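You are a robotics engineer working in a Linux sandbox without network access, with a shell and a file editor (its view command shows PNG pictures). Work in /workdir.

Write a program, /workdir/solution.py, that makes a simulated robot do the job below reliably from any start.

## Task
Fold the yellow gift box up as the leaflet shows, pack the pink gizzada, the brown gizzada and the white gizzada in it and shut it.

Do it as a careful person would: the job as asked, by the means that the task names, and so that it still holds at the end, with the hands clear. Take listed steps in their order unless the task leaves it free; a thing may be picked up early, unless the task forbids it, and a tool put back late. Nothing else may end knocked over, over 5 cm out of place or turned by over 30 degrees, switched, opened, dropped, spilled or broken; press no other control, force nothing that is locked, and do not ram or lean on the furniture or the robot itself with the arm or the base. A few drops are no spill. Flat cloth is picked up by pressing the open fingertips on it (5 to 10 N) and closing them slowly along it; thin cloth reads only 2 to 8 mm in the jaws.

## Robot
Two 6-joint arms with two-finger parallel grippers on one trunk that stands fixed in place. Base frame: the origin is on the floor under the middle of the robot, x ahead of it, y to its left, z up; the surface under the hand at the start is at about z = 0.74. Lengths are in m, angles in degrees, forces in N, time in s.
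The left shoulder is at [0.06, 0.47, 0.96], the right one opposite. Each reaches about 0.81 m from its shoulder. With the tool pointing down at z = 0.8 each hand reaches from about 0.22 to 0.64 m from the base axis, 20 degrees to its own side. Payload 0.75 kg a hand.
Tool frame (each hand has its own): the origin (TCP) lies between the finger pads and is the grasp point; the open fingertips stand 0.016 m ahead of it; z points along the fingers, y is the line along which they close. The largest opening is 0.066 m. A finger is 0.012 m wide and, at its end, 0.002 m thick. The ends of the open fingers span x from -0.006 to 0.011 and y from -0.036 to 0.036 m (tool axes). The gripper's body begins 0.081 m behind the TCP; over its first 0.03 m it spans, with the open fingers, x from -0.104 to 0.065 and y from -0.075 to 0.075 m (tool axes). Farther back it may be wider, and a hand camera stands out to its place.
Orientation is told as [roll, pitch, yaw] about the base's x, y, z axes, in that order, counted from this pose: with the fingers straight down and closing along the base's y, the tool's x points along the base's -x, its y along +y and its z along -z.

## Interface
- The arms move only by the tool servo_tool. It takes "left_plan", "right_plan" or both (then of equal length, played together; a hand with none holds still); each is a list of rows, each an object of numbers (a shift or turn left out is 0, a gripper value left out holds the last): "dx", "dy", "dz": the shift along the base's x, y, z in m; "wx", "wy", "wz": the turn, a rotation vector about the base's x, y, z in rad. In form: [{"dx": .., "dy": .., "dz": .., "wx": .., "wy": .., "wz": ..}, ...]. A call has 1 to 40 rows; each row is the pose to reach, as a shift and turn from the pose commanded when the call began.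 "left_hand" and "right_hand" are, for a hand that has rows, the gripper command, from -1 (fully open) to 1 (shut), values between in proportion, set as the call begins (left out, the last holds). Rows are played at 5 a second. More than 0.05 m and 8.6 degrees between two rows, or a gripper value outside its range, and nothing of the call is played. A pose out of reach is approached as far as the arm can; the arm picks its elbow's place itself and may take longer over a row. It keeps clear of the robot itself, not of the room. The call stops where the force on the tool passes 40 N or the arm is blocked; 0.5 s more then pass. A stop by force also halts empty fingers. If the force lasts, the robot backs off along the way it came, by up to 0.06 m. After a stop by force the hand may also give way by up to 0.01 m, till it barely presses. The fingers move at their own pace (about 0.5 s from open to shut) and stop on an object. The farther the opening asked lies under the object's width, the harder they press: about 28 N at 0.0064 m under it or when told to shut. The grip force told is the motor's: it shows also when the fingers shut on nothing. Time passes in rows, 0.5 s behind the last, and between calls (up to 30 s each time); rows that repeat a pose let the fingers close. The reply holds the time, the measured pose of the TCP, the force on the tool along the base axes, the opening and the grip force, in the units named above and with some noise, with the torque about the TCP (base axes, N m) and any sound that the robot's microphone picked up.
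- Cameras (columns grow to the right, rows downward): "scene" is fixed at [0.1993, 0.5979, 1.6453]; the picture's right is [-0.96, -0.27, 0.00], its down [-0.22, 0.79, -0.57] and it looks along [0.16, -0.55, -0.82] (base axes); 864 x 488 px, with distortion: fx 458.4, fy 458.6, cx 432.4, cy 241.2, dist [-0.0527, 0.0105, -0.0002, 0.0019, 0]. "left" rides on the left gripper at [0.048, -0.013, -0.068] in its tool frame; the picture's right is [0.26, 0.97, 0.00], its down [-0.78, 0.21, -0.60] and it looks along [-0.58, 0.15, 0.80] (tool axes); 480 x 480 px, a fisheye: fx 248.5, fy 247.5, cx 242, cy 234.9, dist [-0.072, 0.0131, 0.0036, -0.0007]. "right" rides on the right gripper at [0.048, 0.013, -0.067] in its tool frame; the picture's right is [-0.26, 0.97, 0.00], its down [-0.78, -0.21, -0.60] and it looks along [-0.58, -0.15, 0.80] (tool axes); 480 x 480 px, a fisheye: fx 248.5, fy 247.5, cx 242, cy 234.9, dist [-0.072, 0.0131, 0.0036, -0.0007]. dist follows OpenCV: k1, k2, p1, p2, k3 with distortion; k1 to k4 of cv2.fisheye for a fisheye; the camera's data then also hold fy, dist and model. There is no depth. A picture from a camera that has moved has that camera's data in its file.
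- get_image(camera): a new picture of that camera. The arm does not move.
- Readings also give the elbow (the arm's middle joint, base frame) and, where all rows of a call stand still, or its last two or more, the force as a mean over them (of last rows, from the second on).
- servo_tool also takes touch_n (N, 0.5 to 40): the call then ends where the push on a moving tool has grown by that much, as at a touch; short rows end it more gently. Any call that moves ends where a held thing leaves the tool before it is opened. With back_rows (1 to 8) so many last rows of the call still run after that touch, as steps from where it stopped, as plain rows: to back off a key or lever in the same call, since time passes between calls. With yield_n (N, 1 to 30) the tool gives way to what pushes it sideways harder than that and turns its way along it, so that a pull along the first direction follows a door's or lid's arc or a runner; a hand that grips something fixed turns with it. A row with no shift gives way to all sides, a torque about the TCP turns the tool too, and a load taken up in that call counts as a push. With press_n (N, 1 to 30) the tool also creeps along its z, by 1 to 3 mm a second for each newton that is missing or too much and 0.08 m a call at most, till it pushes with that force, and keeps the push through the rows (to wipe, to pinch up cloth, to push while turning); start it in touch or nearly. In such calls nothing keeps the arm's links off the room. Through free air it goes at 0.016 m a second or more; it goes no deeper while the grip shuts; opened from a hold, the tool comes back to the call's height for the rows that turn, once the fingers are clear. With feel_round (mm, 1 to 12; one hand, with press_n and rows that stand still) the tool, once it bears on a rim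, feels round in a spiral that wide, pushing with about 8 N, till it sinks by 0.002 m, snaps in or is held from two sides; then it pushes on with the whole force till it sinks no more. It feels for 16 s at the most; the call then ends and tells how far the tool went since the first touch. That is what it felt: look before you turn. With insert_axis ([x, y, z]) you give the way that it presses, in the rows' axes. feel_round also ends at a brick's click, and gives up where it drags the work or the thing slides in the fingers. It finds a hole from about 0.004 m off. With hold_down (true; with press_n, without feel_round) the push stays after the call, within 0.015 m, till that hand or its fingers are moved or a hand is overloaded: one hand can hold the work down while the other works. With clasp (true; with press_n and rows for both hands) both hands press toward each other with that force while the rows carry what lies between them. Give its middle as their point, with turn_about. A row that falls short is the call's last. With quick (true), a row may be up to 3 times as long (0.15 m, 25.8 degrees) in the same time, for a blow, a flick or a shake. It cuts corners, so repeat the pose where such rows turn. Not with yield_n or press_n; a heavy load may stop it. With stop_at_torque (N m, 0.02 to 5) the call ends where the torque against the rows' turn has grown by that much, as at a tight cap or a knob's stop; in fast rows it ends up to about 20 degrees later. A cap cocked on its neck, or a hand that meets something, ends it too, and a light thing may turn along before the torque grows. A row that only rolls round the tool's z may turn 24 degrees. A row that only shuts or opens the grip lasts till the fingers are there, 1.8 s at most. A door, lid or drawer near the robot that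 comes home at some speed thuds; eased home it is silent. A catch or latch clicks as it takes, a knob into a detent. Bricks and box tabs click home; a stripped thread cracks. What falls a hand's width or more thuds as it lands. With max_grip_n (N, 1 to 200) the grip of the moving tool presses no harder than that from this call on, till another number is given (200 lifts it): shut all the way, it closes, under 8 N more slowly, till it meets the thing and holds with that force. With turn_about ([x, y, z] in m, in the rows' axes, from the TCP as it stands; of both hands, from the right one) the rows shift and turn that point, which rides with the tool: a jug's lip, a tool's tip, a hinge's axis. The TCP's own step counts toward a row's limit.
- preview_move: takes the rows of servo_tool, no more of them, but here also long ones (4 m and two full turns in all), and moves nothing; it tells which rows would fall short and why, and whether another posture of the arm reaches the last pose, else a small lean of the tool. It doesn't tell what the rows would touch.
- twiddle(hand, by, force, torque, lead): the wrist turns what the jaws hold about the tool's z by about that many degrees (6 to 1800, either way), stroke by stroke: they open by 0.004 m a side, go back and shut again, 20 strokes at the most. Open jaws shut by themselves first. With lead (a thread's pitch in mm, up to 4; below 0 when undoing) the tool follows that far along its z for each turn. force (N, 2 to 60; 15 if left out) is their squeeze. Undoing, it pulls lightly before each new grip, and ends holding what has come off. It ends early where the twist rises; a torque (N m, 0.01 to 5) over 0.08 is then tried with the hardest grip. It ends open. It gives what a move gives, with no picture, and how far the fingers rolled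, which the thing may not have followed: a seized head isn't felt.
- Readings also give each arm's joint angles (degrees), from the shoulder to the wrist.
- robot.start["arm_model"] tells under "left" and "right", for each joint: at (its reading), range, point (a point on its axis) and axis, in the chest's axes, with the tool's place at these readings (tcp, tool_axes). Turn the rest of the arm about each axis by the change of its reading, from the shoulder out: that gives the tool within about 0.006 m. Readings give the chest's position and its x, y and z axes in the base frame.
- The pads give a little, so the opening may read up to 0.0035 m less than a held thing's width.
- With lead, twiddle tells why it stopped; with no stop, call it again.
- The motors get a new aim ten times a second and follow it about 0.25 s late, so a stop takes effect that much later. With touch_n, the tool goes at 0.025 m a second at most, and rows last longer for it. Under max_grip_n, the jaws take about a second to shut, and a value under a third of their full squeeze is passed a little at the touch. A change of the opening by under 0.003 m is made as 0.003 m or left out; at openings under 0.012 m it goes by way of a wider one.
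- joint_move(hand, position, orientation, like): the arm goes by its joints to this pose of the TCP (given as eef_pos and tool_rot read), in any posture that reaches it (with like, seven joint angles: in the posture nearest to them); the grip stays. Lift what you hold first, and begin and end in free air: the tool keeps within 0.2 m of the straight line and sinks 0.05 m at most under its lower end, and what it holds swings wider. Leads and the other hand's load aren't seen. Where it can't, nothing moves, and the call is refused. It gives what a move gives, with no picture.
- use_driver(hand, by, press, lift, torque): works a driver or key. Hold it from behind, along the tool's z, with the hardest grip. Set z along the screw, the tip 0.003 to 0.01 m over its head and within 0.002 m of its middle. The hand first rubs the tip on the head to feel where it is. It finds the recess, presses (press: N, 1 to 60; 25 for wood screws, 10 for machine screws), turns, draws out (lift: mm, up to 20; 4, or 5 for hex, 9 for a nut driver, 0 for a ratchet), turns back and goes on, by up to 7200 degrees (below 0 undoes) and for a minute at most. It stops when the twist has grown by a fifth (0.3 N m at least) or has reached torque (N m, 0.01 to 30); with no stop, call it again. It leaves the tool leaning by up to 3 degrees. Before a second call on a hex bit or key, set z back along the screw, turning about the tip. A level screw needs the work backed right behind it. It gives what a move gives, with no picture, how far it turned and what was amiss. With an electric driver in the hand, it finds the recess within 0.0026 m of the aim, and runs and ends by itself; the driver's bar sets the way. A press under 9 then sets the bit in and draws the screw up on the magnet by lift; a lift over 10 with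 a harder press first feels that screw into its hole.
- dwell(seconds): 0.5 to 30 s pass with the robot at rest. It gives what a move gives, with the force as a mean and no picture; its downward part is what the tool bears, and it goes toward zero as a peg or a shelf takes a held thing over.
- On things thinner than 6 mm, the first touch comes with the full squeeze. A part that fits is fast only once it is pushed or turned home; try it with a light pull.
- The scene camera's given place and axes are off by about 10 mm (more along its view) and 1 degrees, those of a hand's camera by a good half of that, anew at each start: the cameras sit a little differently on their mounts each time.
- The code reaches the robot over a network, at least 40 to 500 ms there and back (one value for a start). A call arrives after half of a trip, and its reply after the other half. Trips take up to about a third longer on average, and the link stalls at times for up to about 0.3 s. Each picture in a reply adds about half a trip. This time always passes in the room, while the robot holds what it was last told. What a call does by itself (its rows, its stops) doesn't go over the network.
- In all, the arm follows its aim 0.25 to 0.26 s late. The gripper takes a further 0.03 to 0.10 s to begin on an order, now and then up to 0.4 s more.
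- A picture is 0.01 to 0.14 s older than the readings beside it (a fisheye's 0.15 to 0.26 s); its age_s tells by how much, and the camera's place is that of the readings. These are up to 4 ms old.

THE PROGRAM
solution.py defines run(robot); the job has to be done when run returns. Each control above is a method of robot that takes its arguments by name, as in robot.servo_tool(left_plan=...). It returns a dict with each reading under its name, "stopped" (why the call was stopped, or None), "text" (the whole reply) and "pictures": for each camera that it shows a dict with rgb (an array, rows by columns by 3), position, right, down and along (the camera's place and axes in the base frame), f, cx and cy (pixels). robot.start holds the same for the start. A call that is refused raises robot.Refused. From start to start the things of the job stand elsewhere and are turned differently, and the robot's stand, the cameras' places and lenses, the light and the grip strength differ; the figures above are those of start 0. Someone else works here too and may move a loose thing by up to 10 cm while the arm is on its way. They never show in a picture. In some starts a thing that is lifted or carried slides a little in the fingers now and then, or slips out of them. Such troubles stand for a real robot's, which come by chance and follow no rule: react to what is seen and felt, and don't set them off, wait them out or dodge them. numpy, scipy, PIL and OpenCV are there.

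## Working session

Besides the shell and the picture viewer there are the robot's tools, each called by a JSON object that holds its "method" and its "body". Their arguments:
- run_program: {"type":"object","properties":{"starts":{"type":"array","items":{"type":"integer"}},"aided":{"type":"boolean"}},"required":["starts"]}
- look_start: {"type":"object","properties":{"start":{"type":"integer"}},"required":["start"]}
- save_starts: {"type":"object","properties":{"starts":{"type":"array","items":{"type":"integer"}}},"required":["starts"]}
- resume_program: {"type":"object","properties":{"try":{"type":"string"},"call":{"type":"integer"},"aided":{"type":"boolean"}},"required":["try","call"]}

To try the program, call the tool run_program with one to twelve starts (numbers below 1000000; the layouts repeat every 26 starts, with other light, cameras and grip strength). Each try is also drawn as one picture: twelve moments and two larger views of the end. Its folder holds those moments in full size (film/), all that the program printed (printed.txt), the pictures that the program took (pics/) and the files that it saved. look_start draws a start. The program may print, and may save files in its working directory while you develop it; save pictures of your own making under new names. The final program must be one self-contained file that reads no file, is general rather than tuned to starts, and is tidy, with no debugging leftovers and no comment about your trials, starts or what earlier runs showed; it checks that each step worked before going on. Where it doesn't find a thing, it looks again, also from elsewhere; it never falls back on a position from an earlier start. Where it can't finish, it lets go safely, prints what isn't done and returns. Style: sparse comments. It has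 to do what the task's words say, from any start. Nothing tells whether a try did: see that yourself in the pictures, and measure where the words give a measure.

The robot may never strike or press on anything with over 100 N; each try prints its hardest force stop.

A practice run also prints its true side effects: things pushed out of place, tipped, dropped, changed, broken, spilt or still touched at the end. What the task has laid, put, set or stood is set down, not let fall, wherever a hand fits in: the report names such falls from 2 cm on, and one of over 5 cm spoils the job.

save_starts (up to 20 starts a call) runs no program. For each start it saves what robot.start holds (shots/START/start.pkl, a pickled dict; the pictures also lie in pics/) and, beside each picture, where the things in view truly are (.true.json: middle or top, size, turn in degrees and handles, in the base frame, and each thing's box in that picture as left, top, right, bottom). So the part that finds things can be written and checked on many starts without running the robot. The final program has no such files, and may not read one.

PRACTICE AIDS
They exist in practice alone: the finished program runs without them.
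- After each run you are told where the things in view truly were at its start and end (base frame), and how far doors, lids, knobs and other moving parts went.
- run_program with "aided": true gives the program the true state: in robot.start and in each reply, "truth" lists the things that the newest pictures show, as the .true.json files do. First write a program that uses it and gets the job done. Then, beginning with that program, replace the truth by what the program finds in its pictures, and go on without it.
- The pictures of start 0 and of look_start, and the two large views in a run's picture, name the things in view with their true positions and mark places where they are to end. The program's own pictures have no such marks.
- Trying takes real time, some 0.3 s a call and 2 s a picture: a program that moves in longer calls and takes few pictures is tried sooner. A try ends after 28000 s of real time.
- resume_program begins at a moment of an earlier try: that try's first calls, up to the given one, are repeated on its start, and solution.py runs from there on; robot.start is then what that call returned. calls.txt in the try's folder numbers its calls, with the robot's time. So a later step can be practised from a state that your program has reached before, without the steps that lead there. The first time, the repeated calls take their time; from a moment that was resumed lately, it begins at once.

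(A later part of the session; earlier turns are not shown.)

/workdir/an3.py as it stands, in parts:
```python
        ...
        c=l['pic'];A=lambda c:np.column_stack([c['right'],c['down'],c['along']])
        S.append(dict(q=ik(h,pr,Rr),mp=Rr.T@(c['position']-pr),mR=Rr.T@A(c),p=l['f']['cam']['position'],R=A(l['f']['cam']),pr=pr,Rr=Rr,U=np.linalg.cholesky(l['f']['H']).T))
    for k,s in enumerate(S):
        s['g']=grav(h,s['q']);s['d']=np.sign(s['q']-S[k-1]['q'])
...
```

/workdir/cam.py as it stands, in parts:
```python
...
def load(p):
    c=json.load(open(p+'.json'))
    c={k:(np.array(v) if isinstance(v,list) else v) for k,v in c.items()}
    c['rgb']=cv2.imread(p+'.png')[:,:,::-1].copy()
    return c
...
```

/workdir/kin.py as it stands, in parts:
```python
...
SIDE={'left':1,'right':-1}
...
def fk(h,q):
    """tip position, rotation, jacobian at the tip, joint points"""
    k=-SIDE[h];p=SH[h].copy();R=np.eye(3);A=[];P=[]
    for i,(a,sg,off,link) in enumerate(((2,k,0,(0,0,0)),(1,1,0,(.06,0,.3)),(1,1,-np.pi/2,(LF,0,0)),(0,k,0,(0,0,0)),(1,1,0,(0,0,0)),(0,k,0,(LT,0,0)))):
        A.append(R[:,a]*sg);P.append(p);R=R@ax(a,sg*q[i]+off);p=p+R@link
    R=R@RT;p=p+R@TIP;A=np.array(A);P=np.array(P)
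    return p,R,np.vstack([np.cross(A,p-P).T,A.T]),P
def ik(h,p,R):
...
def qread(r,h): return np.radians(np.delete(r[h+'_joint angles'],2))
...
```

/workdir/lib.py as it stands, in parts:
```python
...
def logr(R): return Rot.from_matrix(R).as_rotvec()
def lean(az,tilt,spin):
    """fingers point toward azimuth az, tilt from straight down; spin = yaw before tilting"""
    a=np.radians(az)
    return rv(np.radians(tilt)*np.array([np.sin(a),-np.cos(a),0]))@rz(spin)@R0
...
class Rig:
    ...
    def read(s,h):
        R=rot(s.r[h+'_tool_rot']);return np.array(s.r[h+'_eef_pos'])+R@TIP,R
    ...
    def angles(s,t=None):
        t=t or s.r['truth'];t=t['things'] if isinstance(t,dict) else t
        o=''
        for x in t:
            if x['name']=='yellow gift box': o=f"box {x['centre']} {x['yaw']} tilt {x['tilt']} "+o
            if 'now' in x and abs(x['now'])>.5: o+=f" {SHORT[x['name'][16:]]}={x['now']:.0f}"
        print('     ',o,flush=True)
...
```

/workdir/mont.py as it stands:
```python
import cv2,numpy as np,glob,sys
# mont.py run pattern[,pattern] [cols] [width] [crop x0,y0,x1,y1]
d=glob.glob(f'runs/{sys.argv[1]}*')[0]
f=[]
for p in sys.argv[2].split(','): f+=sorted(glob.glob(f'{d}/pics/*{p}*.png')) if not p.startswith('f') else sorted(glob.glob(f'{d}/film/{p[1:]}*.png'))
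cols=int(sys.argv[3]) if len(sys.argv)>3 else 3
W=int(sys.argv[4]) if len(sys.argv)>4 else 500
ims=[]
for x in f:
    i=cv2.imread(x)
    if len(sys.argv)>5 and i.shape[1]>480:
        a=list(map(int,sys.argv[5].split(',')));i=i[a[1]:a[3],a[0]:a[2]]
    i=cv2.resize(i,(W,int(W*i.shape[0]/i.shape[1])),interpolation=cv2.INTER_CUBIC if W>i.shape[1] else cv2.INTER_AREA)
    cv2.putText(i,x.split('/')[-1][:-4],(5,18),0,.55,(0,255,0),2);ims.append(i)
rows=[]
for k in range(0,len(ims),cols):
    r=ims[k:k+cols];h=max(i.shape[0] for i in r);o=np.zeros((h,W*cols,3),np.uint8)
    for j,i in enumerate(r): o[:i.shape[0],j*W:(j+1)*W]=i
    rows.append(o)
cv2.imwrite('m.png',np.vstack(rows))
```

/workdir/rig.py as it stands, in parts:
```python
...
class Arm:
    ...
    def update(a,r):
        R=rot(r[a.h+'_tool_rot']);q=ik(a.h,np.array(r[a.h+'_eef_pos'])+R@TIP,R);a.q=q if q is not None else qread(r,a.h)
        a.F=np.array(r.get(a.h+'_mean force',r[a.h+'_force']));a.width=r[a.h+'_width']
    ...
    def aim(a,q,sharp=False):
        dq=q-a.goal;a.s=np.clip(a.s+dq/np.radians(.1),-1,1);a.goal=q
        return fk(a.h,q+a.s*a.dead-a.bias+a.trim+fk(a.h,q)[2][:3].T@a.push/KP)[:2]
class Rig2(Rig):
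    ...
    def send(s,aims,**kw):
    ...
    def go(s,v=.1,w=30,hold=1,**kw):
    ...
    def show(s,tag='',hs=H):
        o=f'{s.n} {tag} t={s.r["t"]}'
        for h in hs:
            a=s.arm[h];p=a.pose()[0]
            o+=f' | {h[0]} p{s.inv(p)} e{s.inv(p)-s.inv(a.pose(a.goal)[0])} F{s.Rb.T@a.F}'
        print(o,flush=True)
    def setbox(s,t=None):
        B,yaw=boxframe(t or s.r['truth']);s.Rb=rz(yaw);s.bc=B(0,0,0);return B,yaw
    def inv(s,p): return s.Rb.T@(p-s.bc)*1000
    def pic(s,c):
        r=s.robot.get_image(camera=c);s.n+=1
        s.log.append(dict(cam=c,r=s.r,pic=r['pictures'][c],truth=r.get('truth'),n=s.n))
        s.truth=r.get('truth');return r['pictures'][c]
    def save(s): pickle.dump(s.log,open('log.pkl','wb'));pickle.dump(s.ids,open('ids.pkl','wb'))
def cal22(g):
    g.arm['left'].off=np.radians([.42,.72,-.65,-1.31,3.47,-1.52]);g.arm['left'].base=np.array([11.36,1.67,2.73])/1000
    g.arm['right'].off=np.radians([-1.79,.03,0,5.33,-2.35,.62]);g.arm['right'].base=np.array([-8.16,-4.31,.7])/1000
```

View /workdir/m.png

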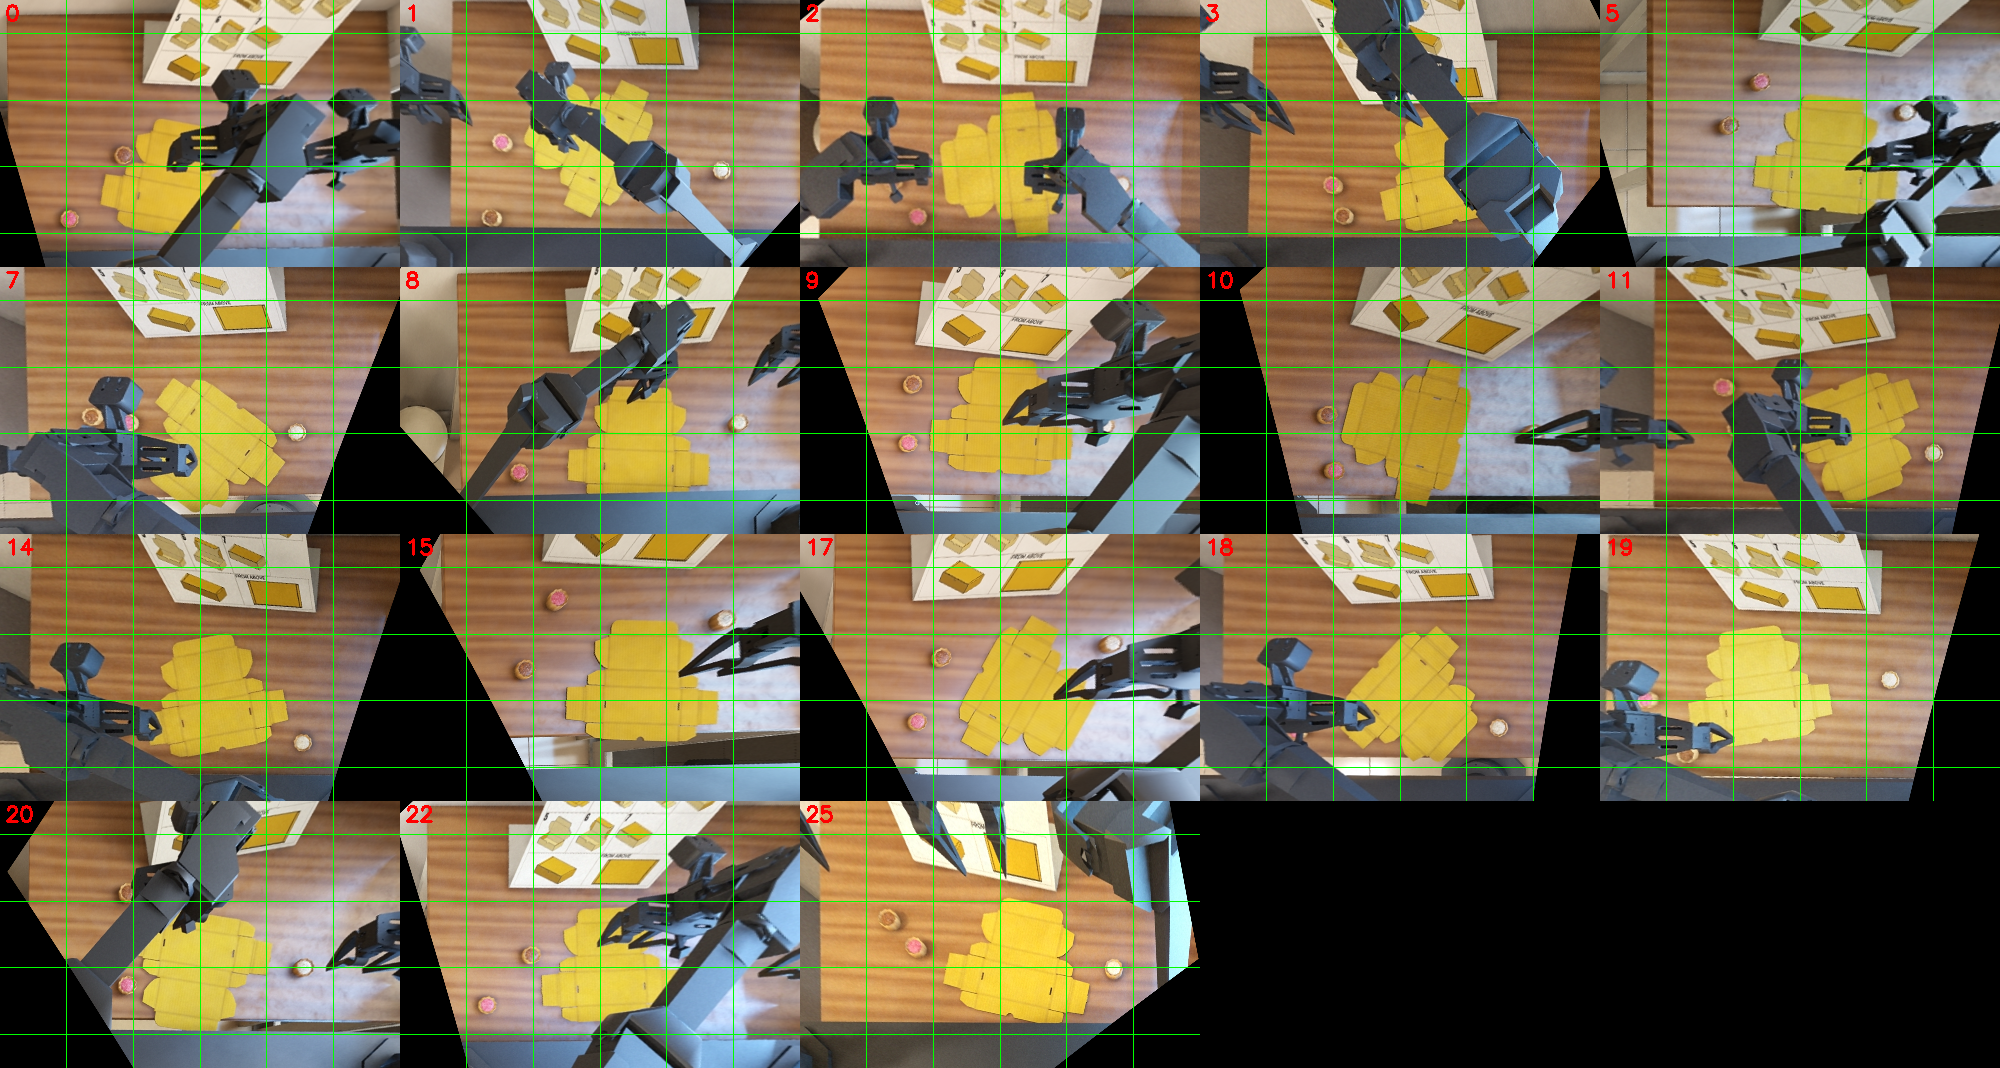

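```bash
cd /workdir; cat > solution.py <<'E'
import sys; sys.path.insert(0,'/workdir')
from rig import *
def run(robot):
  try: main(robot)
  finally: print('\n'*3+' '*3000)
def main(robot):
    g=Rig2(robot);cal22(g);L,Rt=g.arm['left'],g.arm['right']
    B,yaw=g.setbox(robot.start['truth'])
    RL=lean(-70,15,0); RR=lean(60,15,0)
    g.go(left=(B(-70,30,20),RL),right=(B(90,30,20),RR),left_hand=1,right_hand=1)
    g.go(left=(B(-70,30,3),RL),right=(B(90,30,3),RR),v=.03);g.show()
    L.push=np.array([1.5,0,-4.]);Rt.push=L.push.copy()
    g.go(left=(B(-70,75,3),RL),right=(B(90,75,3),RR),v=.03);g.show();g.angles()
    L.push*=0;Rt.push*=0
    g.go(left=(B(-70,75,20),RL),right=(B(90,75,30),RR),v=.03);g.show();g.angles()
    B,yaw=g.setbox();RR=lean(yaw+90,12,yaw+180)
    f=lambda x,y,z:(B(x,y,z)-RR[:,1]*.033,RR)
    print(g.inv(f(60,-107,0)[0]))
    g.go(left=(B(-85,25,20),RL),right=f(70,-107,25),right_hand=-1);g.show('above')
    g.go(left=(B(-85,25,3),RL),right=f(70,-107,0),v=.03);g.show()
    L.push=np.array([0,0,-12.]);g.go(left=(B(-85,25,3),RL),hold=2);g.show();g.angles()
    g.go(right=f(70,-99.6,.5),v=.02);g.show('edge',['right']);g.angles()
    g.pic('right')
    Rt.push=g.Rb@[0,4,0];g.go(right=f(70,-99.6,.5),v=.02);g.show('push',['right']);g.angles()
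    def arc(r,a): return f(70,-51.6-r*np.cos(np.radians(a)),r*np.sin(np.radians(a)))
    for r,a in ((48,6),(48,12),(48,20),(48,30),(48,45),(48,60)):
        g.go(right=arc(r,a),v=.03);g.show(a,['right']);g.angles()
    g.pic('scene');g.angles(g.truth)
    if max(t.get('now',0) for t in g.truth)<3: return g.save()
    Rt.push*=0
    g.go(right=[arc(65,45),arc(110,45)],v=.05);g.show();g.angles()
    RR=lean(yaw+90,12,yaw+180)
    def arc(r,a): return (B(70,-51.6-r*np.cos(np.radians(a)),r*np.sin(np.radians(a))),RR)
    g.go(right=[(B(70,-110,70),RR),(B(70,-108,6),RR)],v=.05,right_hand=1);g.show();g.angles()
    for a1 in (70,85,100,115,130,150):
        g.go(right=[arc(40,a) for a in list(range(20,a1,10))+[a1]],v=.05);g.show(a1,['right']);g.angles()
        if a1 in(100,150): g.pic('scene');g.pic('left')
        g.go(right=[arc(40,a) for a in range(a1,19,-10)]+[arc(55,12)],v=.05);g.angles()
    g.angles(robot.dwell(seconds=20)['truth'])
    for k in range(2):
      g.go(right=[arc(40,a) for a in range(20,151,10)],v=.05);g.angles()
      g.angles(robot.dwell(seconds=15*k+1)['truth'])
      g.go(right=[arc(40,a) for a in range(150,19,-10)],v=.05);g.angles()
    g.angles(robot.dwell(seconds=20)['truth'])
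    g.pic('scene')
    g.save()
E
```

```text
(no output)
```

{"method": "run_program", "body": {"starts": [22], "aided": true}}

```text
start 22: the program ran to its end; ended at 27 s after 17 calls; force stops 0; side effects: gift box is still touched; picture: runs/009_start22/film.png
truly, at the start (base frame, m): yellow gift box middle [0.337, -0.035, 0.741], turned -88.0 degrees; pink gizzada middle [0.285, 0.345, 0.749], turned -114.0 degrees; yellow gift box inside top [0.341, -0.035, 0.743], turned -88.0 degrees; brown gizzada middle [0.434, 0.212, 0.749], turned -131.0 degrees; white gizzada middle [0.42, -0.29, 0.749], turned 139.0 degrees; yellow gift box right outer wall middle [0.341, -0.167, 0.741], turned to -0.0 degrees (shut 90.0, open 0.0); yellow gift box right front ear middle [0.267, -0.165, 0.741], turned to -0.0 degrees (shut 90.0, open 0.0); yellow gift box right wall top middle [0.342, -0.195, 0.741], turned to 0.0 degrees (shut 90.0, open 0.0); yellow gift box left inner wall middle [0.33, 0.151, 0.741], turned to 0.0 degrees (shut 90.0, open 0.0); yellow gift box right inner wall middle [0.343, -0.221, 0.741], turned to 0.0 degrees (shut 90.0, open 0.0); yellow gift box left wall top middle [0.331, 0.125, 0.741], turned to 0.0 degrees (shut 90.0, open 0.0); yellow gift box right back ear middle [0.415, -0.159, 0.741], turned to 0.0 degrees (shut 90.0, open 0.0); yellow gift box front wall middle [0.261, -0.038, 0.741], turned to 0.0 degrees (shut 90.0, open 0.0); yellow gift box left back ear middle [0.406, 0.095, 0.741], turned to 0.0 degrees (shut 90.0, open 0.0); yellow gift box left outer wall middle [0.332, 0.098, 0.741], turned to -0.0 degrees (shut 90.0, open 0.0); yellow gift box back wall middle [0.412, -0.032, 0.741],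 turned to -0.0 degrees (shut 90.0, open 0.0)
truly, at the end (base frame, m): yellow gift box middle [0.382, -0.034, 0.741], turned -84.0 degrees; pink gizzada middle [0.285, 0.345, 0.749], turned -114.0 degrees; yellow gift box inside top [0.386, -0.034, 0.743], turned -84.0 degrees; brown gizzada middle [0.434, 0.212, 0.749], turned -131.0 degrees; white gizzada middle [0.42, -0.29, 0.749], turned 139.0 degrees; yellow gift box left outer wall middle [0.368, 0.097, 0.742], turned to 0.0 degrees (shut 90.0, open 0.0); yellow gift box left back ear middle [0.442, 0.1, 0.742], turned to 0.0 degrees (shut 90.0, open 0.0); yellow gift box left wall top middle [0.365, 0.125, 0.742], turned to -0.0 degrees (shut 90.0, open 0.0); yellow gift box left inner wall middle [0.362, 0.151, 0.742], turned to -0.0 degrees (shut 90.0, open 0.0); yellow gift box right front ear middle [0.323, -0.169, 0.742], turned to 0.0 degrees (shut 90.0, open 0.0); yellow gift box front wall middle [0.308, -0.043, 0.742], turned to 1.2 degrees (shut 90.0, open 0.0); yellow gift box left front ear middle [0.295, 0.084, 0.742], turned to 0.0 degrees (shut 90.0, open 0.0); yellow gift box right outer wall middle [0.397, -0.166, 0.742], turned to 0.1 degrees (shut 90.0, open 0.0); yellow gift box back wall middle [0.458, -0.026, 0.742], turned to 0.0 degrees (shut 90.0, open 0.0); yellow gift box right wall top middle [0.4, -0.193, 0.742], turned to -0.0 degrees (shut 90.0, open 0.0); yellow gift box left lid wing middle [0.52, 0.096, 0.742], turned to 0.0 degrees (shut 90.0, open 0.0)
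truly, parts that move: yellow gift box right outer wall turns from 90 (shut) to 0 (open) degrees: -0 at the start, -0 to 0.2 on the way, 0.1 at the end; yellow gift box right front ear turns from 90 (shut) to 0 (open) degrees: -0 at the start, -0 to -0 on the way, 0 at the end; yellow gift box right wall top turns from 90 (shut) to 0 (open) degrees: 0 at the start, 0 to 0 on the way, -0 at the end; yellow gift box left inner wall turns from 90 (shut) to 0 (open) degrees: 0 at the start, 0 to 0 on the way, -0 at the end; yellow gift box right inner wall turns from 90 (shut) to 0 (open) degrees: 0 at the start, 0 to 0 on the way, -0 at the end; yellow gift box left wall top turns from 90 (shut) to 0 (open) degrees: 0 at the start, 0 to 0 on the way, -0 at the end; yellow gift box right back ear turns from 90 (shut) to 0 (open) degrees: 0 at the start, 0 to 0.1 on the way, 0.1 at the end; yellow gift box front wall turns from 90 (shut) to 0 (open) degrees: 0 at the start, 0 to 1.2 on the way, 1.2 at the end
```

```bash
cd /workdir; cat runs/009*/printed.txt | grep -v '^ *$'; python3 mont.py 009 01,02,03,04 4 450 200,50,700,400
```

```text
2  t=5.2 | l p[-67.8  30.6   3.6] e[2.2 0.6 0.6] F[-5.  -0.9  8.4] | r p[95.3 24.9  2.7] e[ 5.3 -5.1 -0.3] F[ 4.4 -5.8 15.8]
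3  t=7.6 | l p[-67.3  68.1   3.1] e[ 2.7 -6.9  0.1] F[-9.2 -9.9 14.3] | r p[91.2 71.8  2.4] e[ 1.2 -3.2 -0.6] F[  8.5 -12.   14.9]
      box [0.378, -0.033, 0.741] -84.0 tilt 0 
4  t=9.4 | l p[-70.   75.7  19. ] e[ 0.   0.7 -1. ] F[ 7.9  5.1 -5.5] | r p[92.7 76.5 31. ] e[2.7 1.5 1. ] F[-0.8  1.5 -4.9]
      box [0.38, -0.032, 0.742] -84.0 tilt 0 
[ 60.  -74.7   6.9]
5 above t=13.7 | l p[-88.7  20.   14.5] e[-3.7 -5.  -5.5] F[ 8.8  5.4 -5.6] | r p[ 72.4 -77.2  31.3] e[ 2.4 -2.5 -0.6] F[-5.5  4.4 -4.5]
6  t=15.5 | l p[-89.7  20.7   3.4] e[-4.7 -4.3  0.4] F[-8.  -5.7 14.9] | r p[ 74.7 -79.2   6. ] e[ 4.7 -4.5 -0.8] F[ 2.7 -1.6 13.2]
7  t=16.8 | l p[-88.8  21.    3. ] e[-3.8 -4.  -0. ] F[-5.4 -3.1 25. ] | r p[ 74.6 -79.2   6. ] e[ 4.6 -4.5 -0.8] F[ 1.9 -1.6 13.1]
      box [0.381, -0.034, 0.741] -84.0 tilt 0 
8 edge t=18.0 | r p[ 73.6 -79.2   5.3] e[  3.6 -11.9  -2.1] F[ 15.2 -14.6  13.2]
      box [0.381, -0.034, 0.741] -84.0 tilt 0 
10 push t=19.2 | r p[ 72.4 -75.9   5.3] e[ 2.4 -8.6 -2.1] F[  7.3 -11.2   8.2]
      box [0.381, -0.034, 0.741] -84.0 tilt 0 
11 6 t=20.2 | r p[ 73.3 -58.7  16.1] e[3.3 8.3 4.2] F[-1.7  1.5 -4.2]
      box [0.382, -0.034, 0.741] -84.0 tilt 0  F=1
12 12 t=21.2 | r p[ 73.3 -58.4  20.8] e[3.3 7.8 3.9] F[ 0.4 -1.4 -4.9]
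      box [0.382, -0.034, 0.741] -84.0 tilt 0  F=1
13 20 t=22.4 | r p[ 73.6 -57.4  27.2] e[3.6 7.1 3.9] F[ 0.3 -0.5 -6. ]
      box [0.382, -0.034, 0.741] -84.0 tilt 0  F=1
14 30 t=23.6 | r p[ 72.9 -53.2  34.7] e[2.9 7.7 3.8] F[ 0.7 -1.1 -5.5]
      box [0.382, -0.034, 0.741] -84.0 tilt 0  F=1
15 45 t=25.1 | r p[ 73.4 -45.6  44.2] e[3.4 7.6 3.4] F[-0.1 -0.6 -5.3]
      box [0.382, -0.034, 0.741] -84.0 tilt 0  F=1
16 60 t=26.5 | r p[ 73.1 -35.6  53. ] e[3.1 7.8 4.6] F[ 2.3 -2.3 -3.4]
      box [0.382, -0.034, 0.741] -84.0 tilt 0  F=1
      box [0.382, -0.034, 0.741] -84.0 tilt 0  F=1
```

View /workdir/m.png

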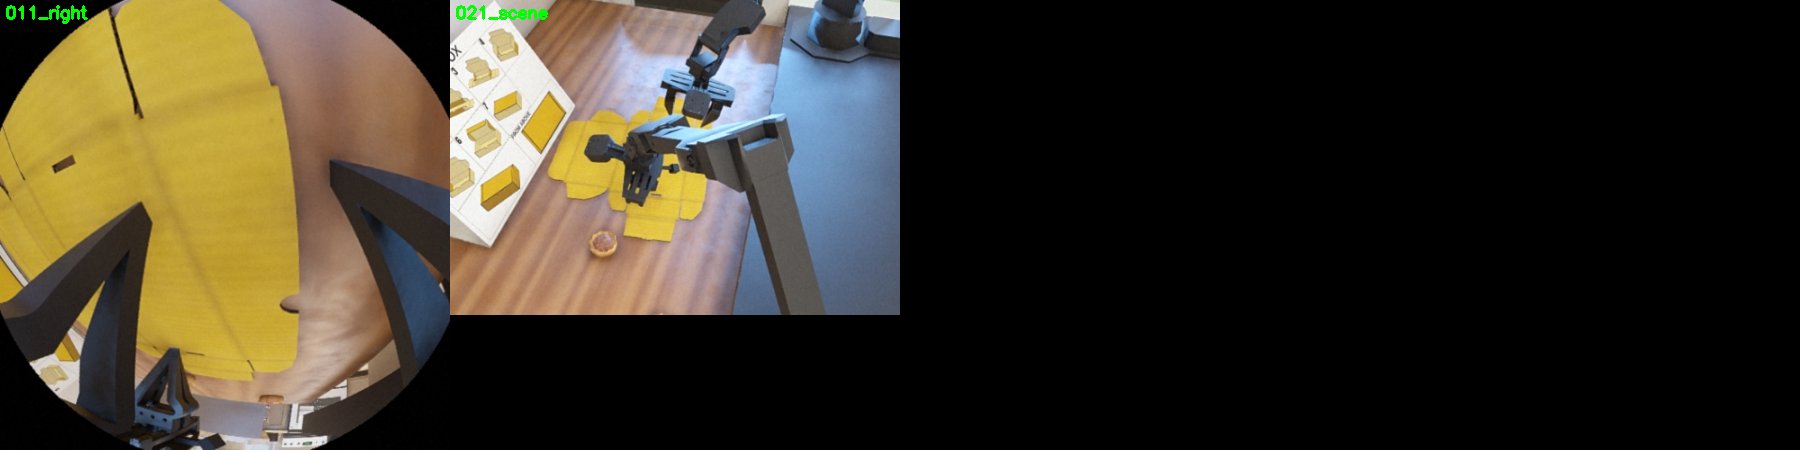

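```bash
cd /workdir; cat > solution.py <<'E'
import sys; sys.path.insert(0,'/workdir')
from rig import *
def run(robot):
  try: main(robot)
  finally: print('\n'*3+' '*3000)
def main(robot):
    g=Rig2(robot);D=[]
    for a in g.arm.values():
        a.dead*=0;a.bias*=0;a.cmd=(np.array(g.r[a.h+'_eef_pos'])+R0@TIP,R0);a.goal=ik(a.h,*a.cmd)
    def rec(tag): D.append((tag,{h:(a.goal.copy(),a.q.copy(),a.F,np.array(g.r[h+'_ft_torque']),qread(g.r,h)) for h,a in g.arm.items()},g.r['t']))
    rec('start')
    for k,(x,y,z,t,sp) in enumerate(((.38,.12,.82,15,0),(.33,.3,.82,30,80),(.45,.08,.84,35,-60))):
        g.go(**{h:(np.array([x,y*SIDE[h],z]),lean(-60*SIDE[h],t,sp*SIDE[h])) for h in H},hold=1);rec('move')
        for st in [0,0]+[1]*7+[0]+[-1]*9+[0]+[1]*4:
            g.send({h:[a.aim(a.goal+st*np.radians([.4,-.4,.5,.4,.4,.4])*(1,1,1-2*(k==1),1,1,1))] for h,a in g.arm.items()});rec(st)
        g.r=robot.dwell(seconds=10)
        for a in g.arm.values(): a.update(g.r)
        rec('dwell')
    pickle.dump(D,open('st.pkl','wb'))
E
```

```text
(no output)
```

{"method": "run_program", "body": {"starts": [22]}}

```text
start 22: the program ran to its end; ended at 104 s after 78 calls; force stops 0; side effects: none; picture: runs/010_start22/film.png
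truly, at the start (base frame, m): yellow gift box middle [0.337, -0.035, 0.741], turned -88.0 degrees; pink gizzada middle [0.285, 0.345, 0.749], turned -114.0 degrees; yellow gift box inside top [0.341, -0.035, 0.743], turned -88.0 degrees; brown gizzada middle [0.434, 0.212, 0.749], turned -131.0 degrees; white gizzada middle [0.42, -0.29, 0.749], turned 139.0 degrees; yellow gift box right outer wall middle [0.341, -0.167, 0.741], turned to -0.0 degrees (shut 90.0, open 0.0); yellow gift box right front ear middle [0.267, -0.165, 0.741], turned to -0.0 degrees (shut 90.0, open 0.0); yellow gift box right wall top middle [0.342, -0.195, 0.741], turned to 0.0 degrees (shut 90.0, open 0.0); yellow gift box left inner wall middle [0.33, 0.151, 0.741], turned to 0.0 degrees (shut 90.0, open 0.0); yellow gift box right inner wall middle [0.343, -0.221, 0.741], turned to 0.0 degrees (shut 90.0, open 0.0); yellow gift box left wall top middle [0.331, 0.125, 0.741], turned to 0.0 degrees (shut 90.0, open 0.0); yellow gift box right back ear middle [0.415, -0.159, 0.741], turned to 0.0 degrees (shut 90.0, open 0.0); yellow gift box front wall middle [0.261, -0.038, 0.741], turned to 0.0 degrees (shut 90.0, open 0.0); yellow gift box left back ear middle [0.406, 0.095, 0.741], turned to 0.0 degrees (shut 90.0, open 0.0); yellow gift box left outer wall middle [0.332, 0.098, 0.741], turned to -0.0 degrees (shut 90.0, open 0.0); yellow gift box back wall middle [0.412, -0.032, 0.741], turned to -0.0 degrees (shut 90.0, open 0.0)
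truly, at the end (base frame, m): yellow gift box middle [0.337, -0.035, 0.741], turned -88.0 degrees; pink gizzada middle [0.285, 0.345, 0.749], turned -114.0 degrees; yellow gift box inside top [0.341, -0.035, 0.743], turned -88.0 degrees; brown gizzada middle [0.434, 0.212, 0.749], turned -131.0 degrees; white gizzada middle [0.42, -0.29, 0.749], turned 139.0 degrees; yellow gift box left back ear middle [0.406, 0.095, 0.741], turned to 0.0 degrees (shut 90.0, open 0.0); yellow gift box left lid wing middle [0.483, 0.085, 0.741], turned to 0.0 degrees (shut 90.0, open 0.0); yellow gift box right back ear middle [0.415, -0.159, 0.741], turned to 0.0 degrees (shut 90.0, open 0.0); yellow gift box right lid wing middle [0.491, -0.143, 0.741], turned to 0.0 degrees (shut 90.0, open 0.0); yellow gift box back wall middle [0.412, -0.032, 0.741], turned to -0.0 degrees (shut 90.0, open 0.0); yellow gift box lid middle [0.486, -0.029, 0.741], turned to -0.0 degrees (shut 90.0, open 0.0); yellow gift box left outer wall middle [0.332, 0.098, 0.741], turned to -0.0 degrees (shut 90.0, open 0.0); yellow gift box left wall top middle [0.331, 0.125, 0.741], turned to 0.0 degrees (shut 90.0, open 0.0); yellow gift box left inner wall middle [0.33, 0.151, 0.741], turned to 0.0 degrees (shut 90.0, open 0.0); yellow gift box right outer wall middle [0.341, -0.167, 0.741], turned to -0.0 degrees (shut 90.0, open 0.0); yellow gift box tuck flap middle [0.556, -0.027, 0.741], turned to 0.0 degrees (shut 90.0, open 0.0)
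truly, parts that move: yellow gift box right outer wall turns from 90 (shut) to 0 (open) degrees: -0 at the start, -0 to -0 on the way, -0 at the end; yellow gift box right front ear turns from 90 (shut) to 0 (open) degrees: -0 at the start, -0 to -0 on the way, -0 at the end; yellow gift box right wall top turns from 90 (shut) to 0 (open) degrees: 0 at the start, 0 to 0 on the way, 0 at the end; yellow gift box left inner wall turns from 90 (shut) to 0 (open) degrees: 0 at the start, 0 to 0 on the way, 0 at the end; yellow gift box right inner wall turns from 90 (shut) to 0 (open) degrees: 0 at the start, 0 to 0 on the way, 0 at the end; yellow gift box left wall top turns from 90 (shut) to 0 (open) degrees: 0 at the start, 0 to 0 on the way, 0 at the end; yellow gift box right back ear turns from 90 (shut) to 0 (open) degrees: 0 at the start, 0 to 0 on the way, 0 at the end; yellow gift box front wall turns from 90 (shut) to 0 (open) degrees: 0 at the start, 0 to 0 on the way, 0 at the end
```

```bash
cd /workdir; cat runs/010*/printed.txt | grep -v '^ *$'; python3 - <<'E'
from kin import *
np.set_printoptions(precision=2)
D=pickle.load(open('runs/010_start22/st.pkl','rb'))
for tag,d,t in D[:53]:
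    qc,q,F,T,qr=d['right'];p,R,J,P=fk('right',q)
    Jw=np.array([np.cross(J[3:,j],P[3]-P[j]) for j in range(3)])
    print(str(tag).ljust(5),' '.join(f'{x:5.2f}' for x in np.degrees(q-qc)),'|',' '.join(f'{x:5.2f}' for x in np.r_[Jw@F,J[3:,3:].T@T]))
E
```

```text
start  0.07  0.89 -1.25 -0.15  1.66 -0.23 | -0.54  0.08 -0.08  0.02 -0.03 -0.01
move   0.13 -0.45 -0.38 -0.28  1.62 -0.05 |  0.18 -1.01 -0.46  0.08  0.01  0.07
0      0.16 -0.42 -0.43 -0.40  1.70  0.07 |  0.06 -1.16 -0.54  0.09  0.03  0.05
0      0.15 -0.41 -0.40 -0.39  1.66  0.05 |  0.19 -1.13 -0.60  0.05  0.01  0.03
1     -0.26 -0.08 -0.54 -0.63  1.45  0.00 | -0.53  0.40 -0.58 -0.15 -0.08 -0.14
1     -0.40  0.28 -0.26 -0.17  1.11 -0.23 |  0.21  0.93 -0.94 -0.01 -0.05  0.01
1     -0.06  0.68 -0.49 -0.56  1.24  0.01 | -0.59  1.98 -0.81 -0.03 -0.09 -0.08
1     -0.13  0.88 -0.57 -0.66  1.33  0.24 | -0.25  1.74 -0.87 -0.16 -0.11 -0.15
1     -0.18  0.70 -0.36 -0.89  1.07 -0.09 | -0.43  2.19 -0.85 -0.15 -0.07 -0.15
1     -0.29  0.61 -0.21 -0.30  0.99 -0.07 |  0.00  2.04 -0.74 -0.09  0.01 -0.09
1     -0.24  0.84 -0.52 -0.37  1.23 -0.33 | -0.38  2.23 -0.72 -0.17 -0.04 -0.15
0     -0.26  0.84 -0.52 -0.27  1.31 -0.41 | -0.45  2.06 -0.79 -0.12 -0.09 -0.14
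-1     0.19  0.41 -0.02 -0.18  1.51  0.22 | -0.30  0.92  0.21  0.10  0.10  0.07
-1     0.27  0.06  0.45 -0.01  1.16  0.43 |  0.18  0.26  0.51  0.12  0.11  0.12
-1     0.14 -0.38  0.23 -0.17  1.77  0.24 |  0.58 -0.95  1.31  0.15 -0.11  0.14
-1     0.23 -0.43  0.35 -0.43  1.68  0.48 |  0.33 -0.74  1.43  0.05  0.11  0.09
-1     0.31 -0.50  0.35 -0.39  1.80  0.53 |  0.37 -1.32  0.96  0.08  0.07  0.09
-1     0.13 -0.57  0.43 -0.08  1.57  0.29 |  0.02 -1.06  1.35  0.06 -0.00  0.07
-1     0.30 -0.58  0.26 -0.55  1.69  0.67 |  0.20 -1.04  0.90  0.10  0.14  0.10
-1     0.25 -0.31  0.09 -0.24  2.02  0.15 |  0.09 -1.42  1.09  0.13 -0.02  0.13
-1     0.35 -0.40  0.24 -0.34  2.03  0.52 |  0.37 -1.21  0.96  0.10  0.07  0.10
0      0.34 -0.36  0.11 -0.33  1.99  0.48 |  0.31 -1.33  1.08  0.09  0.05  0.09
1     -0.06  0.08 -0.38 -0.36  1.54  0.03 | -0.10  0.29 -1.13  0.02  0.10  0.05
1     -0.04  0.47 -0.69 -0.70  1.51 -0.00 | -0.33  0.71 -1.03 -0.03 -0.06 -0.04
1     -0.05  0.78 -0.28 -0.83  1.16  0.30 | -0.19  2.05 -0.77 -0.13  0.06 -0.15
1     -0.02  0.81 -0.43 -0.95  1.18  0.10 | -0.10  2.19 -0.73 -0.14 -0.11 -0.13
dwell  0.03  0.56 -0.15 -0.86  1.21  0.10 | -0.23  1.81 -0.60 -0.11 -0.03 -0.14
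move   0.47 -0.91 -0.65 -5.74  0.94  5.97 |  0.24  0.85 -1.30  0.02 -0.09  0.03
0      0.40 -0.93 -0.54 -5.20  0.93  5.41 |  0.30  0.73 -1.18 -0.02 -0.10 -0.02
0      0.39 -0.92 -0.56 -5.39  0.96  5.67 |  0.29  0.66 -1.13  0.02 -0.06  0.03
1      0.18 -1.02 -0.04 -6.01  0.68  6.15 | -0.07  0.91  0.34 -0.14 -0.06 -0.14
1      0.10 -0.83  0.49 -4.77  0.75  5.29 | -0.38  0.72  0.74 -0.01  0.09 -0.00
1     -0.24 -0.84  0.35 -4.95  0.99  5.00 | -0.12  1.00  0.85 -0.02  0.02 -0.01
1     -0.19 -0.96  0.40 -4.80  0.71  5.15 | -0.18  0.40  0.85  0.05 -0.05  0.06
1     -0.27 -0.78  0.27 -5.29  1.01  5.03 | -0.12  0.98  1.12 -0.07 -0.10 -0.08
1     -0.18 -0.90  0.41 -4.87  0.89  4.95 | -0.41  1.01  0.93 -0.09  0.08 -0.09
1     -0.24 -0.56  0.12 -5.23  0.91  5.38 | -0.24  0.84  0.96 -0.04 -0.01 -0.04
0     -0.23 -0.61  0.11 -5.00  0.87  5.31 | -0.12  0.64  0.50  0.05  0.09  0.07
-1     0.14 -1.02 -0.41 -4.80  1.13  4.95 |  0.24  0.04 -0.42  0.04  0.11  0.06
-1    -0.05 -1.28 -0.69 -4.44  1.24  4.45 | -0.09 -0.38 -0.51 -0.04  0.08 -0.04
-1     0.30 -1.44 -0.60 -5.21  1.05  5.07 |  0.22 -0.07 -0.25 -0.00  0.09 -0.03
-1     0.64 -1.60 -0.60 -5.46  0.84  5.90 |  0.23 -0.31 -0.13 -0.06 -0.09 -0.08
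-1     0.57 -1.57 -0.50 -4.69  0.73  5.25 |  0.40 -0.59 -0.54  0.11 -0.05  0.12
-1     0.56 -1.33 -0.36 -3.60  0.74  3.93 |  0.11 -0.86 -0.85 -0.01  0.10  0.01
-1     0.79 -1.48 -0.67 -5.91  1.00  5.98 |  0.10 -0.23 -0.43 -0.04  0.06 -0.06
-1     0.68 -1.62 -0.47 -5.07  0.78  5.36 |  0.20 -0.09 -0.58  0.02  0.03  0.02
-1     0.63 -1.53 -0.65 -5.18  0.94  5.77 |  0.32 -0.48 -0.48  0.14 -0.07  0.13
0      0.60 -1.50 -0.66 -5.34  1.01  5.89 |  0.24 -0.50 -0.55  0.16 -0.10  0.16
1      0.30 -1.15 -0.09 -6.07  0.92  6.04 |  0.07  0.38  1.15  0.01 -0.09 -0.00
1      0.15 -0.99  0.19 -5.89  0.94  6.46 | -0.25  0.68  0.39 -0.00  0.04  0.01
1      0.30 -0.98  0.38 -5.51  0.50  6.11 | -0.04  0.40  0.74  0.00 -0.04  0.01
1     -0.11 -0.80  0.16 -5.84  1.12  5.70 |  0.02  0.83  1.12 -0.06 -0.08 -0.06
dwell -0.11 -0.90 -0.05 -5.62  1.15  5.47 | -0.17  0.86  0.73 -0.07 -0.05 -0.08
```

```bash
cd /workdir; cp an3.py an5.py; python3 - <<'E'
s=open('an5.py').read()
s=s.replace("    for k,s in enumerate(S):","""    mp0=np.mean([s['mp'] for s in S],0);mR0=Rot.from_matrix([s['mR'] for s in S]).mean().as_matrix()
    print('mount rot std',np.degrees(np.std([logr(s['mR']@mR0.T) for s in S],0)))
    if len(sys.argv)>2:
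      for s in S:
        if sys.argv[2]=='cam':
            R=s['Rr']@s['mR']@mR0.T;s['q']=ik(h,s['pr']+s['Rr']@s['mp']-R@mp0,R)
        else: s['q']=s['qj']
    for k,s in enumerate(S):""").replace("S.append(dict(q=","S.append(dict(qj=qread(l['r'],h),q=")
s=s.replace("        if 1:","        if 0:")
s+="""    for k in range(1,len(S)):
        if np.abs(S[k]['q']-S[k-1]['q']).max()<.15 and len(sys.argv)==2: print('   pair diff',(E[k]-E[k-1])[:3]*1000,np.degrees((E[k]-E[k-1])[3:]),'mp',(S[k]['mp']-S[k-1]['mp'])*1000)
"""
open('an5.py','w').write(s)
E
python3 an5.py fit22.pkl | cut -c1-200|head -14;python3 an5.py fit22.pkl cam | grep rms;python3 an5.py fit22.pkl joint | grep rms
python3 - <<'E'
from kin import *
np.set_printoptions(precision=2)
D=pickle.load(open('runs/010_start22/st.pkl','rb'))
for h in H:
  for tag,d,t in D[54:66]:
    qc,q,F,T,qr=d[h];p,R,J,P=fk(h,q);pc,Rc,_,_=fk(h,qc)
    print(str(tag).ljust(5),' '.join(f'{x:5.2f}' for x in np.degrees(q-qc)),'|',' '.join(f'{x:5.2f}' for x in np.degrees(qr-q)),'|',(p-pc)*1000,np.degrees(logr(R@Rc.T)),F)
E
```

```text
mount rot std [0.11 0.09 0.04]
left 32 mount [ 44.83 -12.73 -83.51] [0.33 0.29 0.21]
off+base rms [0.77 0.82 0.71] [0.12 0.12 0.09] tip [ 4.84 10.23 -0.39] [2.9  2.34 2.6 ]
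   pair diff [-0.03 -0.01  0.63] [0.11 0.03 0.04] mp [0.26 0.44 0.22]
   pair diff [0.09 0.17 0.01] [-0.01 -0.06 -0.01] mp [-0.05 -0.32  0.21]
   pair diff [ 0.03 -0.11 -0.09] [0.04 0.01 0.03] mp [0.2  0.09 0.13]
   pair diff [-0.53 -0.09  0.02] [ 0.02 -0.01  0.04] mp [-0.19  0.06  0.06]
   pair diff [ 0.34 -0.21  0.01] [-0.01  0.18  0.11] mp [0.13 0.12 0.16]
   pair diff [ 0.01  0.08 -0.02] [ 0.01 -0.   -0.  ] mp [ 0.15 -0.15  0.09]
   pair diff [0.18 0.59 0.09] [-0.16 -0.03 -0.09] mp [0.57 0.18 0.06]
   pair diff [ 0.27 -0.19 -0.32] [-0.02  0.06 -0.07] mp [-0.08  0.05 -0.31]
   pair diff [ 0.05 -0.08 -0.11] [0.01 0.09 0.01] mp [-0.09 -0.2  -0.16]
   pair diff [-2.71  1.33 -1.25] [0.11 0.24 0.11] mp [-0.06  0.09  0.25]
   pair diff [-0.01 -0.09 -0.02] [ 0.08  0.01 -0.02] mp [ 0.22  0.12 -0.3 ]
off+base rms [0.81 0.83 0.72] [0.11 0.13 0.09] tip [ 4.92 10.36 -0.17] [3.08 2.3  2.68]
off+base rms [1.16 1.2  0.6 ] [0.17 0.12 0.18] tip [-1.38  2.19  2.8 ] [7.83 2.74 5.87]
off+base rms [0.81 0.79 0.72] [0.13 0.15 0.11] tip [ 4.84 10.25  0.06] [2.86 2.25 2.65]
off+base rms [1.17 1.32 0.64] [0.17 0.1  0.15] tip [-0.84  2.33  1.63] [7.38 2.41 5.69]
0     -0.31 -0.44  0.58 -0.49  1.01  0.75 | -0.04 -0.00 -0.03 -0.05  0.03  0.04 | [-3.08  5.18 -1.16] [0.53 1.07 0.25] [-5.68  5.37  2.13]
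0     -0.29 -0.42  0.54 -0.53  1.01  0.80 | -0.06  0.08  0.00 -0.01  0.03 -0.01 | [-3.08  4.98 -1.16] [0.53 1.07 0.25] [-5.69  4.94  1.8 ]
1     -0.36 -0.04  0.04 -1.10  1.24  0.93 |  0.01  0.09 -0.09 -0.03  0.00 -0.04 | [-1.25  4.85 -2.36] [ 0.86  0.93 -0.  ] [-1.9  2.7  0. ]
1     -0.25  0.36 -0.51 -1.94  1.37  1.72 |  0.00  0.09 -0.05 -0.09 -0.03 -0.02 | [-0.    3.67 -3.47] [ 1.12  0.87 -0.01] [ 4.7 -2.7 -1.4]
1     -0.33  0.77 -0.40 -1.30  1.44  1.23 | -0.02  0.09 -0.06 -0.04 -0.00 -0.04 | [-1.29  4.39 -7.61] [1.24 1.41 0.  ] [ 6.  -5.1 -1.9]
1     -0.25  1.08 -0.47 -1.85  1.29  1.59 |  0.00  0.08 -0.08  0.12  0.05 -0.20 | [ -1.11   4.71 -10.14] [ 1.6   1.33 -0.04] [ 5.8 -4.8 -5.2]
1     -0.48  1.12 -0.38 -0.66  1.21  0.71 |  0.03  0.04 -0.18 -0.28  0.13  0.19 | [ -0.47   4.88 -10.12] [1.16 1.56 0.18] [ 7.1 -5.9 -4.6]
1     -0.36  1.07 -0.47 -1.23  1.27  0.78 | -0.09  0.08 -0.09 -0.01  0.07  0.01 | [-0.64  4.54 -9.56] [ 1.42  1.23 -0.25] [ 7.1 -5.9 -5. ]
1     -0.36  1.08 -0.63 -1.70  1.45  1.28 |  0.01  0.08 -0.13 -0.14  0.09  0.01 | [-0.24  4.62 -9.12] [ 1.56  1.25 -0.19] [ 7.3 -5.7 -3.7]
0     -0.31  1.06 -0.57 -1.69  1.40  1.30 | -0.04  0.10 -0.19 -0.14  0.14 -0.01 | [-0.64  4.52 -9.22] [ 1.56  1.25 -0.19] [ 6.74 -5.49 -3.76]
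-1     0.05  0.64 -0.05 -1.22  1.71  1.52 | -0.00  0.12 -0.11 -0.21  0.13  0.18 | [-6.33  3.54 -8.59] [ 1.42  1.96 -0.22] [ 0.9 -0.4 -2.7]
-1     0.16  0.25  0.08 -1.37  1.83  1.50 | -0.01  0.10 -0.04  0.13  0.11 -0.21 | [-7.4   3.11 -6.15] [ 1.37  1.79 -0.47] [-3.4  2.6 -0.5]
0     -0.01 -0.46  0.73 -1.28  0.96  1.20 |  0.06  0.02 -0.09 -0.26  0.08  0.20 | [-5.19 -4.76 -2.3 ] [-0.96  0.94  0.13] [-6.69 -4.64  1.7 ]
0     -0.01 -0.45  0.69 -1.31  0.98  1.24 | -0.04  0.11 -0.15 -0.22  0.06  0.16 | [-5.09 -4.66 -2.2 ] [-0.96  0.94  0.13] [-6.23 -4.7   1.84]
1     -0.17 -0.06  0.17 -1.91  1.21  1.56 |  0.02  0.11 -0.12  0.07  0.13 -0.17 | [-2.55 -5.15 -3.4 ] [-1.24  0.87  0.14] [-3.6 -3.2 -0.5]
1     -0.08  0.32 -0.25 -2.10  1.32  1.72 |  0.03  0.14 -0.20 -0.23  0.12  0.07 | [-2.04 -3.72 -4.6 ] [-1.34  0.89  0.25] [ 1.1  0.5 -1.8]
1     -0.20  0.72 -0.42 -1.33  1.37  1.37 |  0.05  0.03 -0.14 -0.21  0.07  0.12 | [-1.78 -3.37 -6.99] [-1.15  1.36 -0.  ] [ 6.9  6.  -1.9]
1     -0.06  1.01 -0.59 -1.79  1.01  1.71 |  0.01  0.04 -0.06 -0.15  0.03  0.19 | [-0.83 -2.54 -8.4 ] [-1.31  1.05 -0.01] [ 8.4  5.  -4.7]
1      0.06  0.89 -0.50 -2.48  1.01  2.29 | -0.01  0.07 -0.16 -0.15  0.13  0.00 | [-1.43 -2.98 -8.14] [-1.58  0.92  0.03] [ 6.4  5.2 -3.4]
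1     -0.11  1.01 -0.51 -1.69  0.96  1.33 |  0.06  0.04 -0.15 -0.24  0.08  0.26 | [-0.75 -3.03 -8.65] [-1.39  0.91  0.19] [ 7.7  5.8 -2.4]
1     -0.13  0.81 -0.27 -1.36  0.89  1.28 |  0.08  0.05 -0.09 -0.27  0.05  0.21 | [-1.36 -3.44 -7.88] [-1.23  1.03 -0.01] [ 7.8  6.6 -2.1]
0     -0.09  0.77 -0.22 -1.35  0.85  1.47 |  0.04  0.08 -0.14 -0.08  0.09  0.02 | [-1.67 -3.34 -7.77] [-1.18  1.11 -0.16] [ 7.46  6.97 -3.14]
-1     0.26  0.38  0.24 -1.31  1.28  1.39 |  0.09  0.07 -0.10 -0.22  0.06  0.30 | [-7.13 -2.92 -7.47] [-1.37  1.5   0.41] [-0.7  1.  -1.8]
-1     0.36 -0.04  0.69 -1.60  1.23  1.62 | -0.01  0.10 -0.15 -0.14  0.11  0.17 | [-8.91 -3.93 -6.45] [-1.47  1.45  0.45] [-4.5 -3.6  0.6]
```

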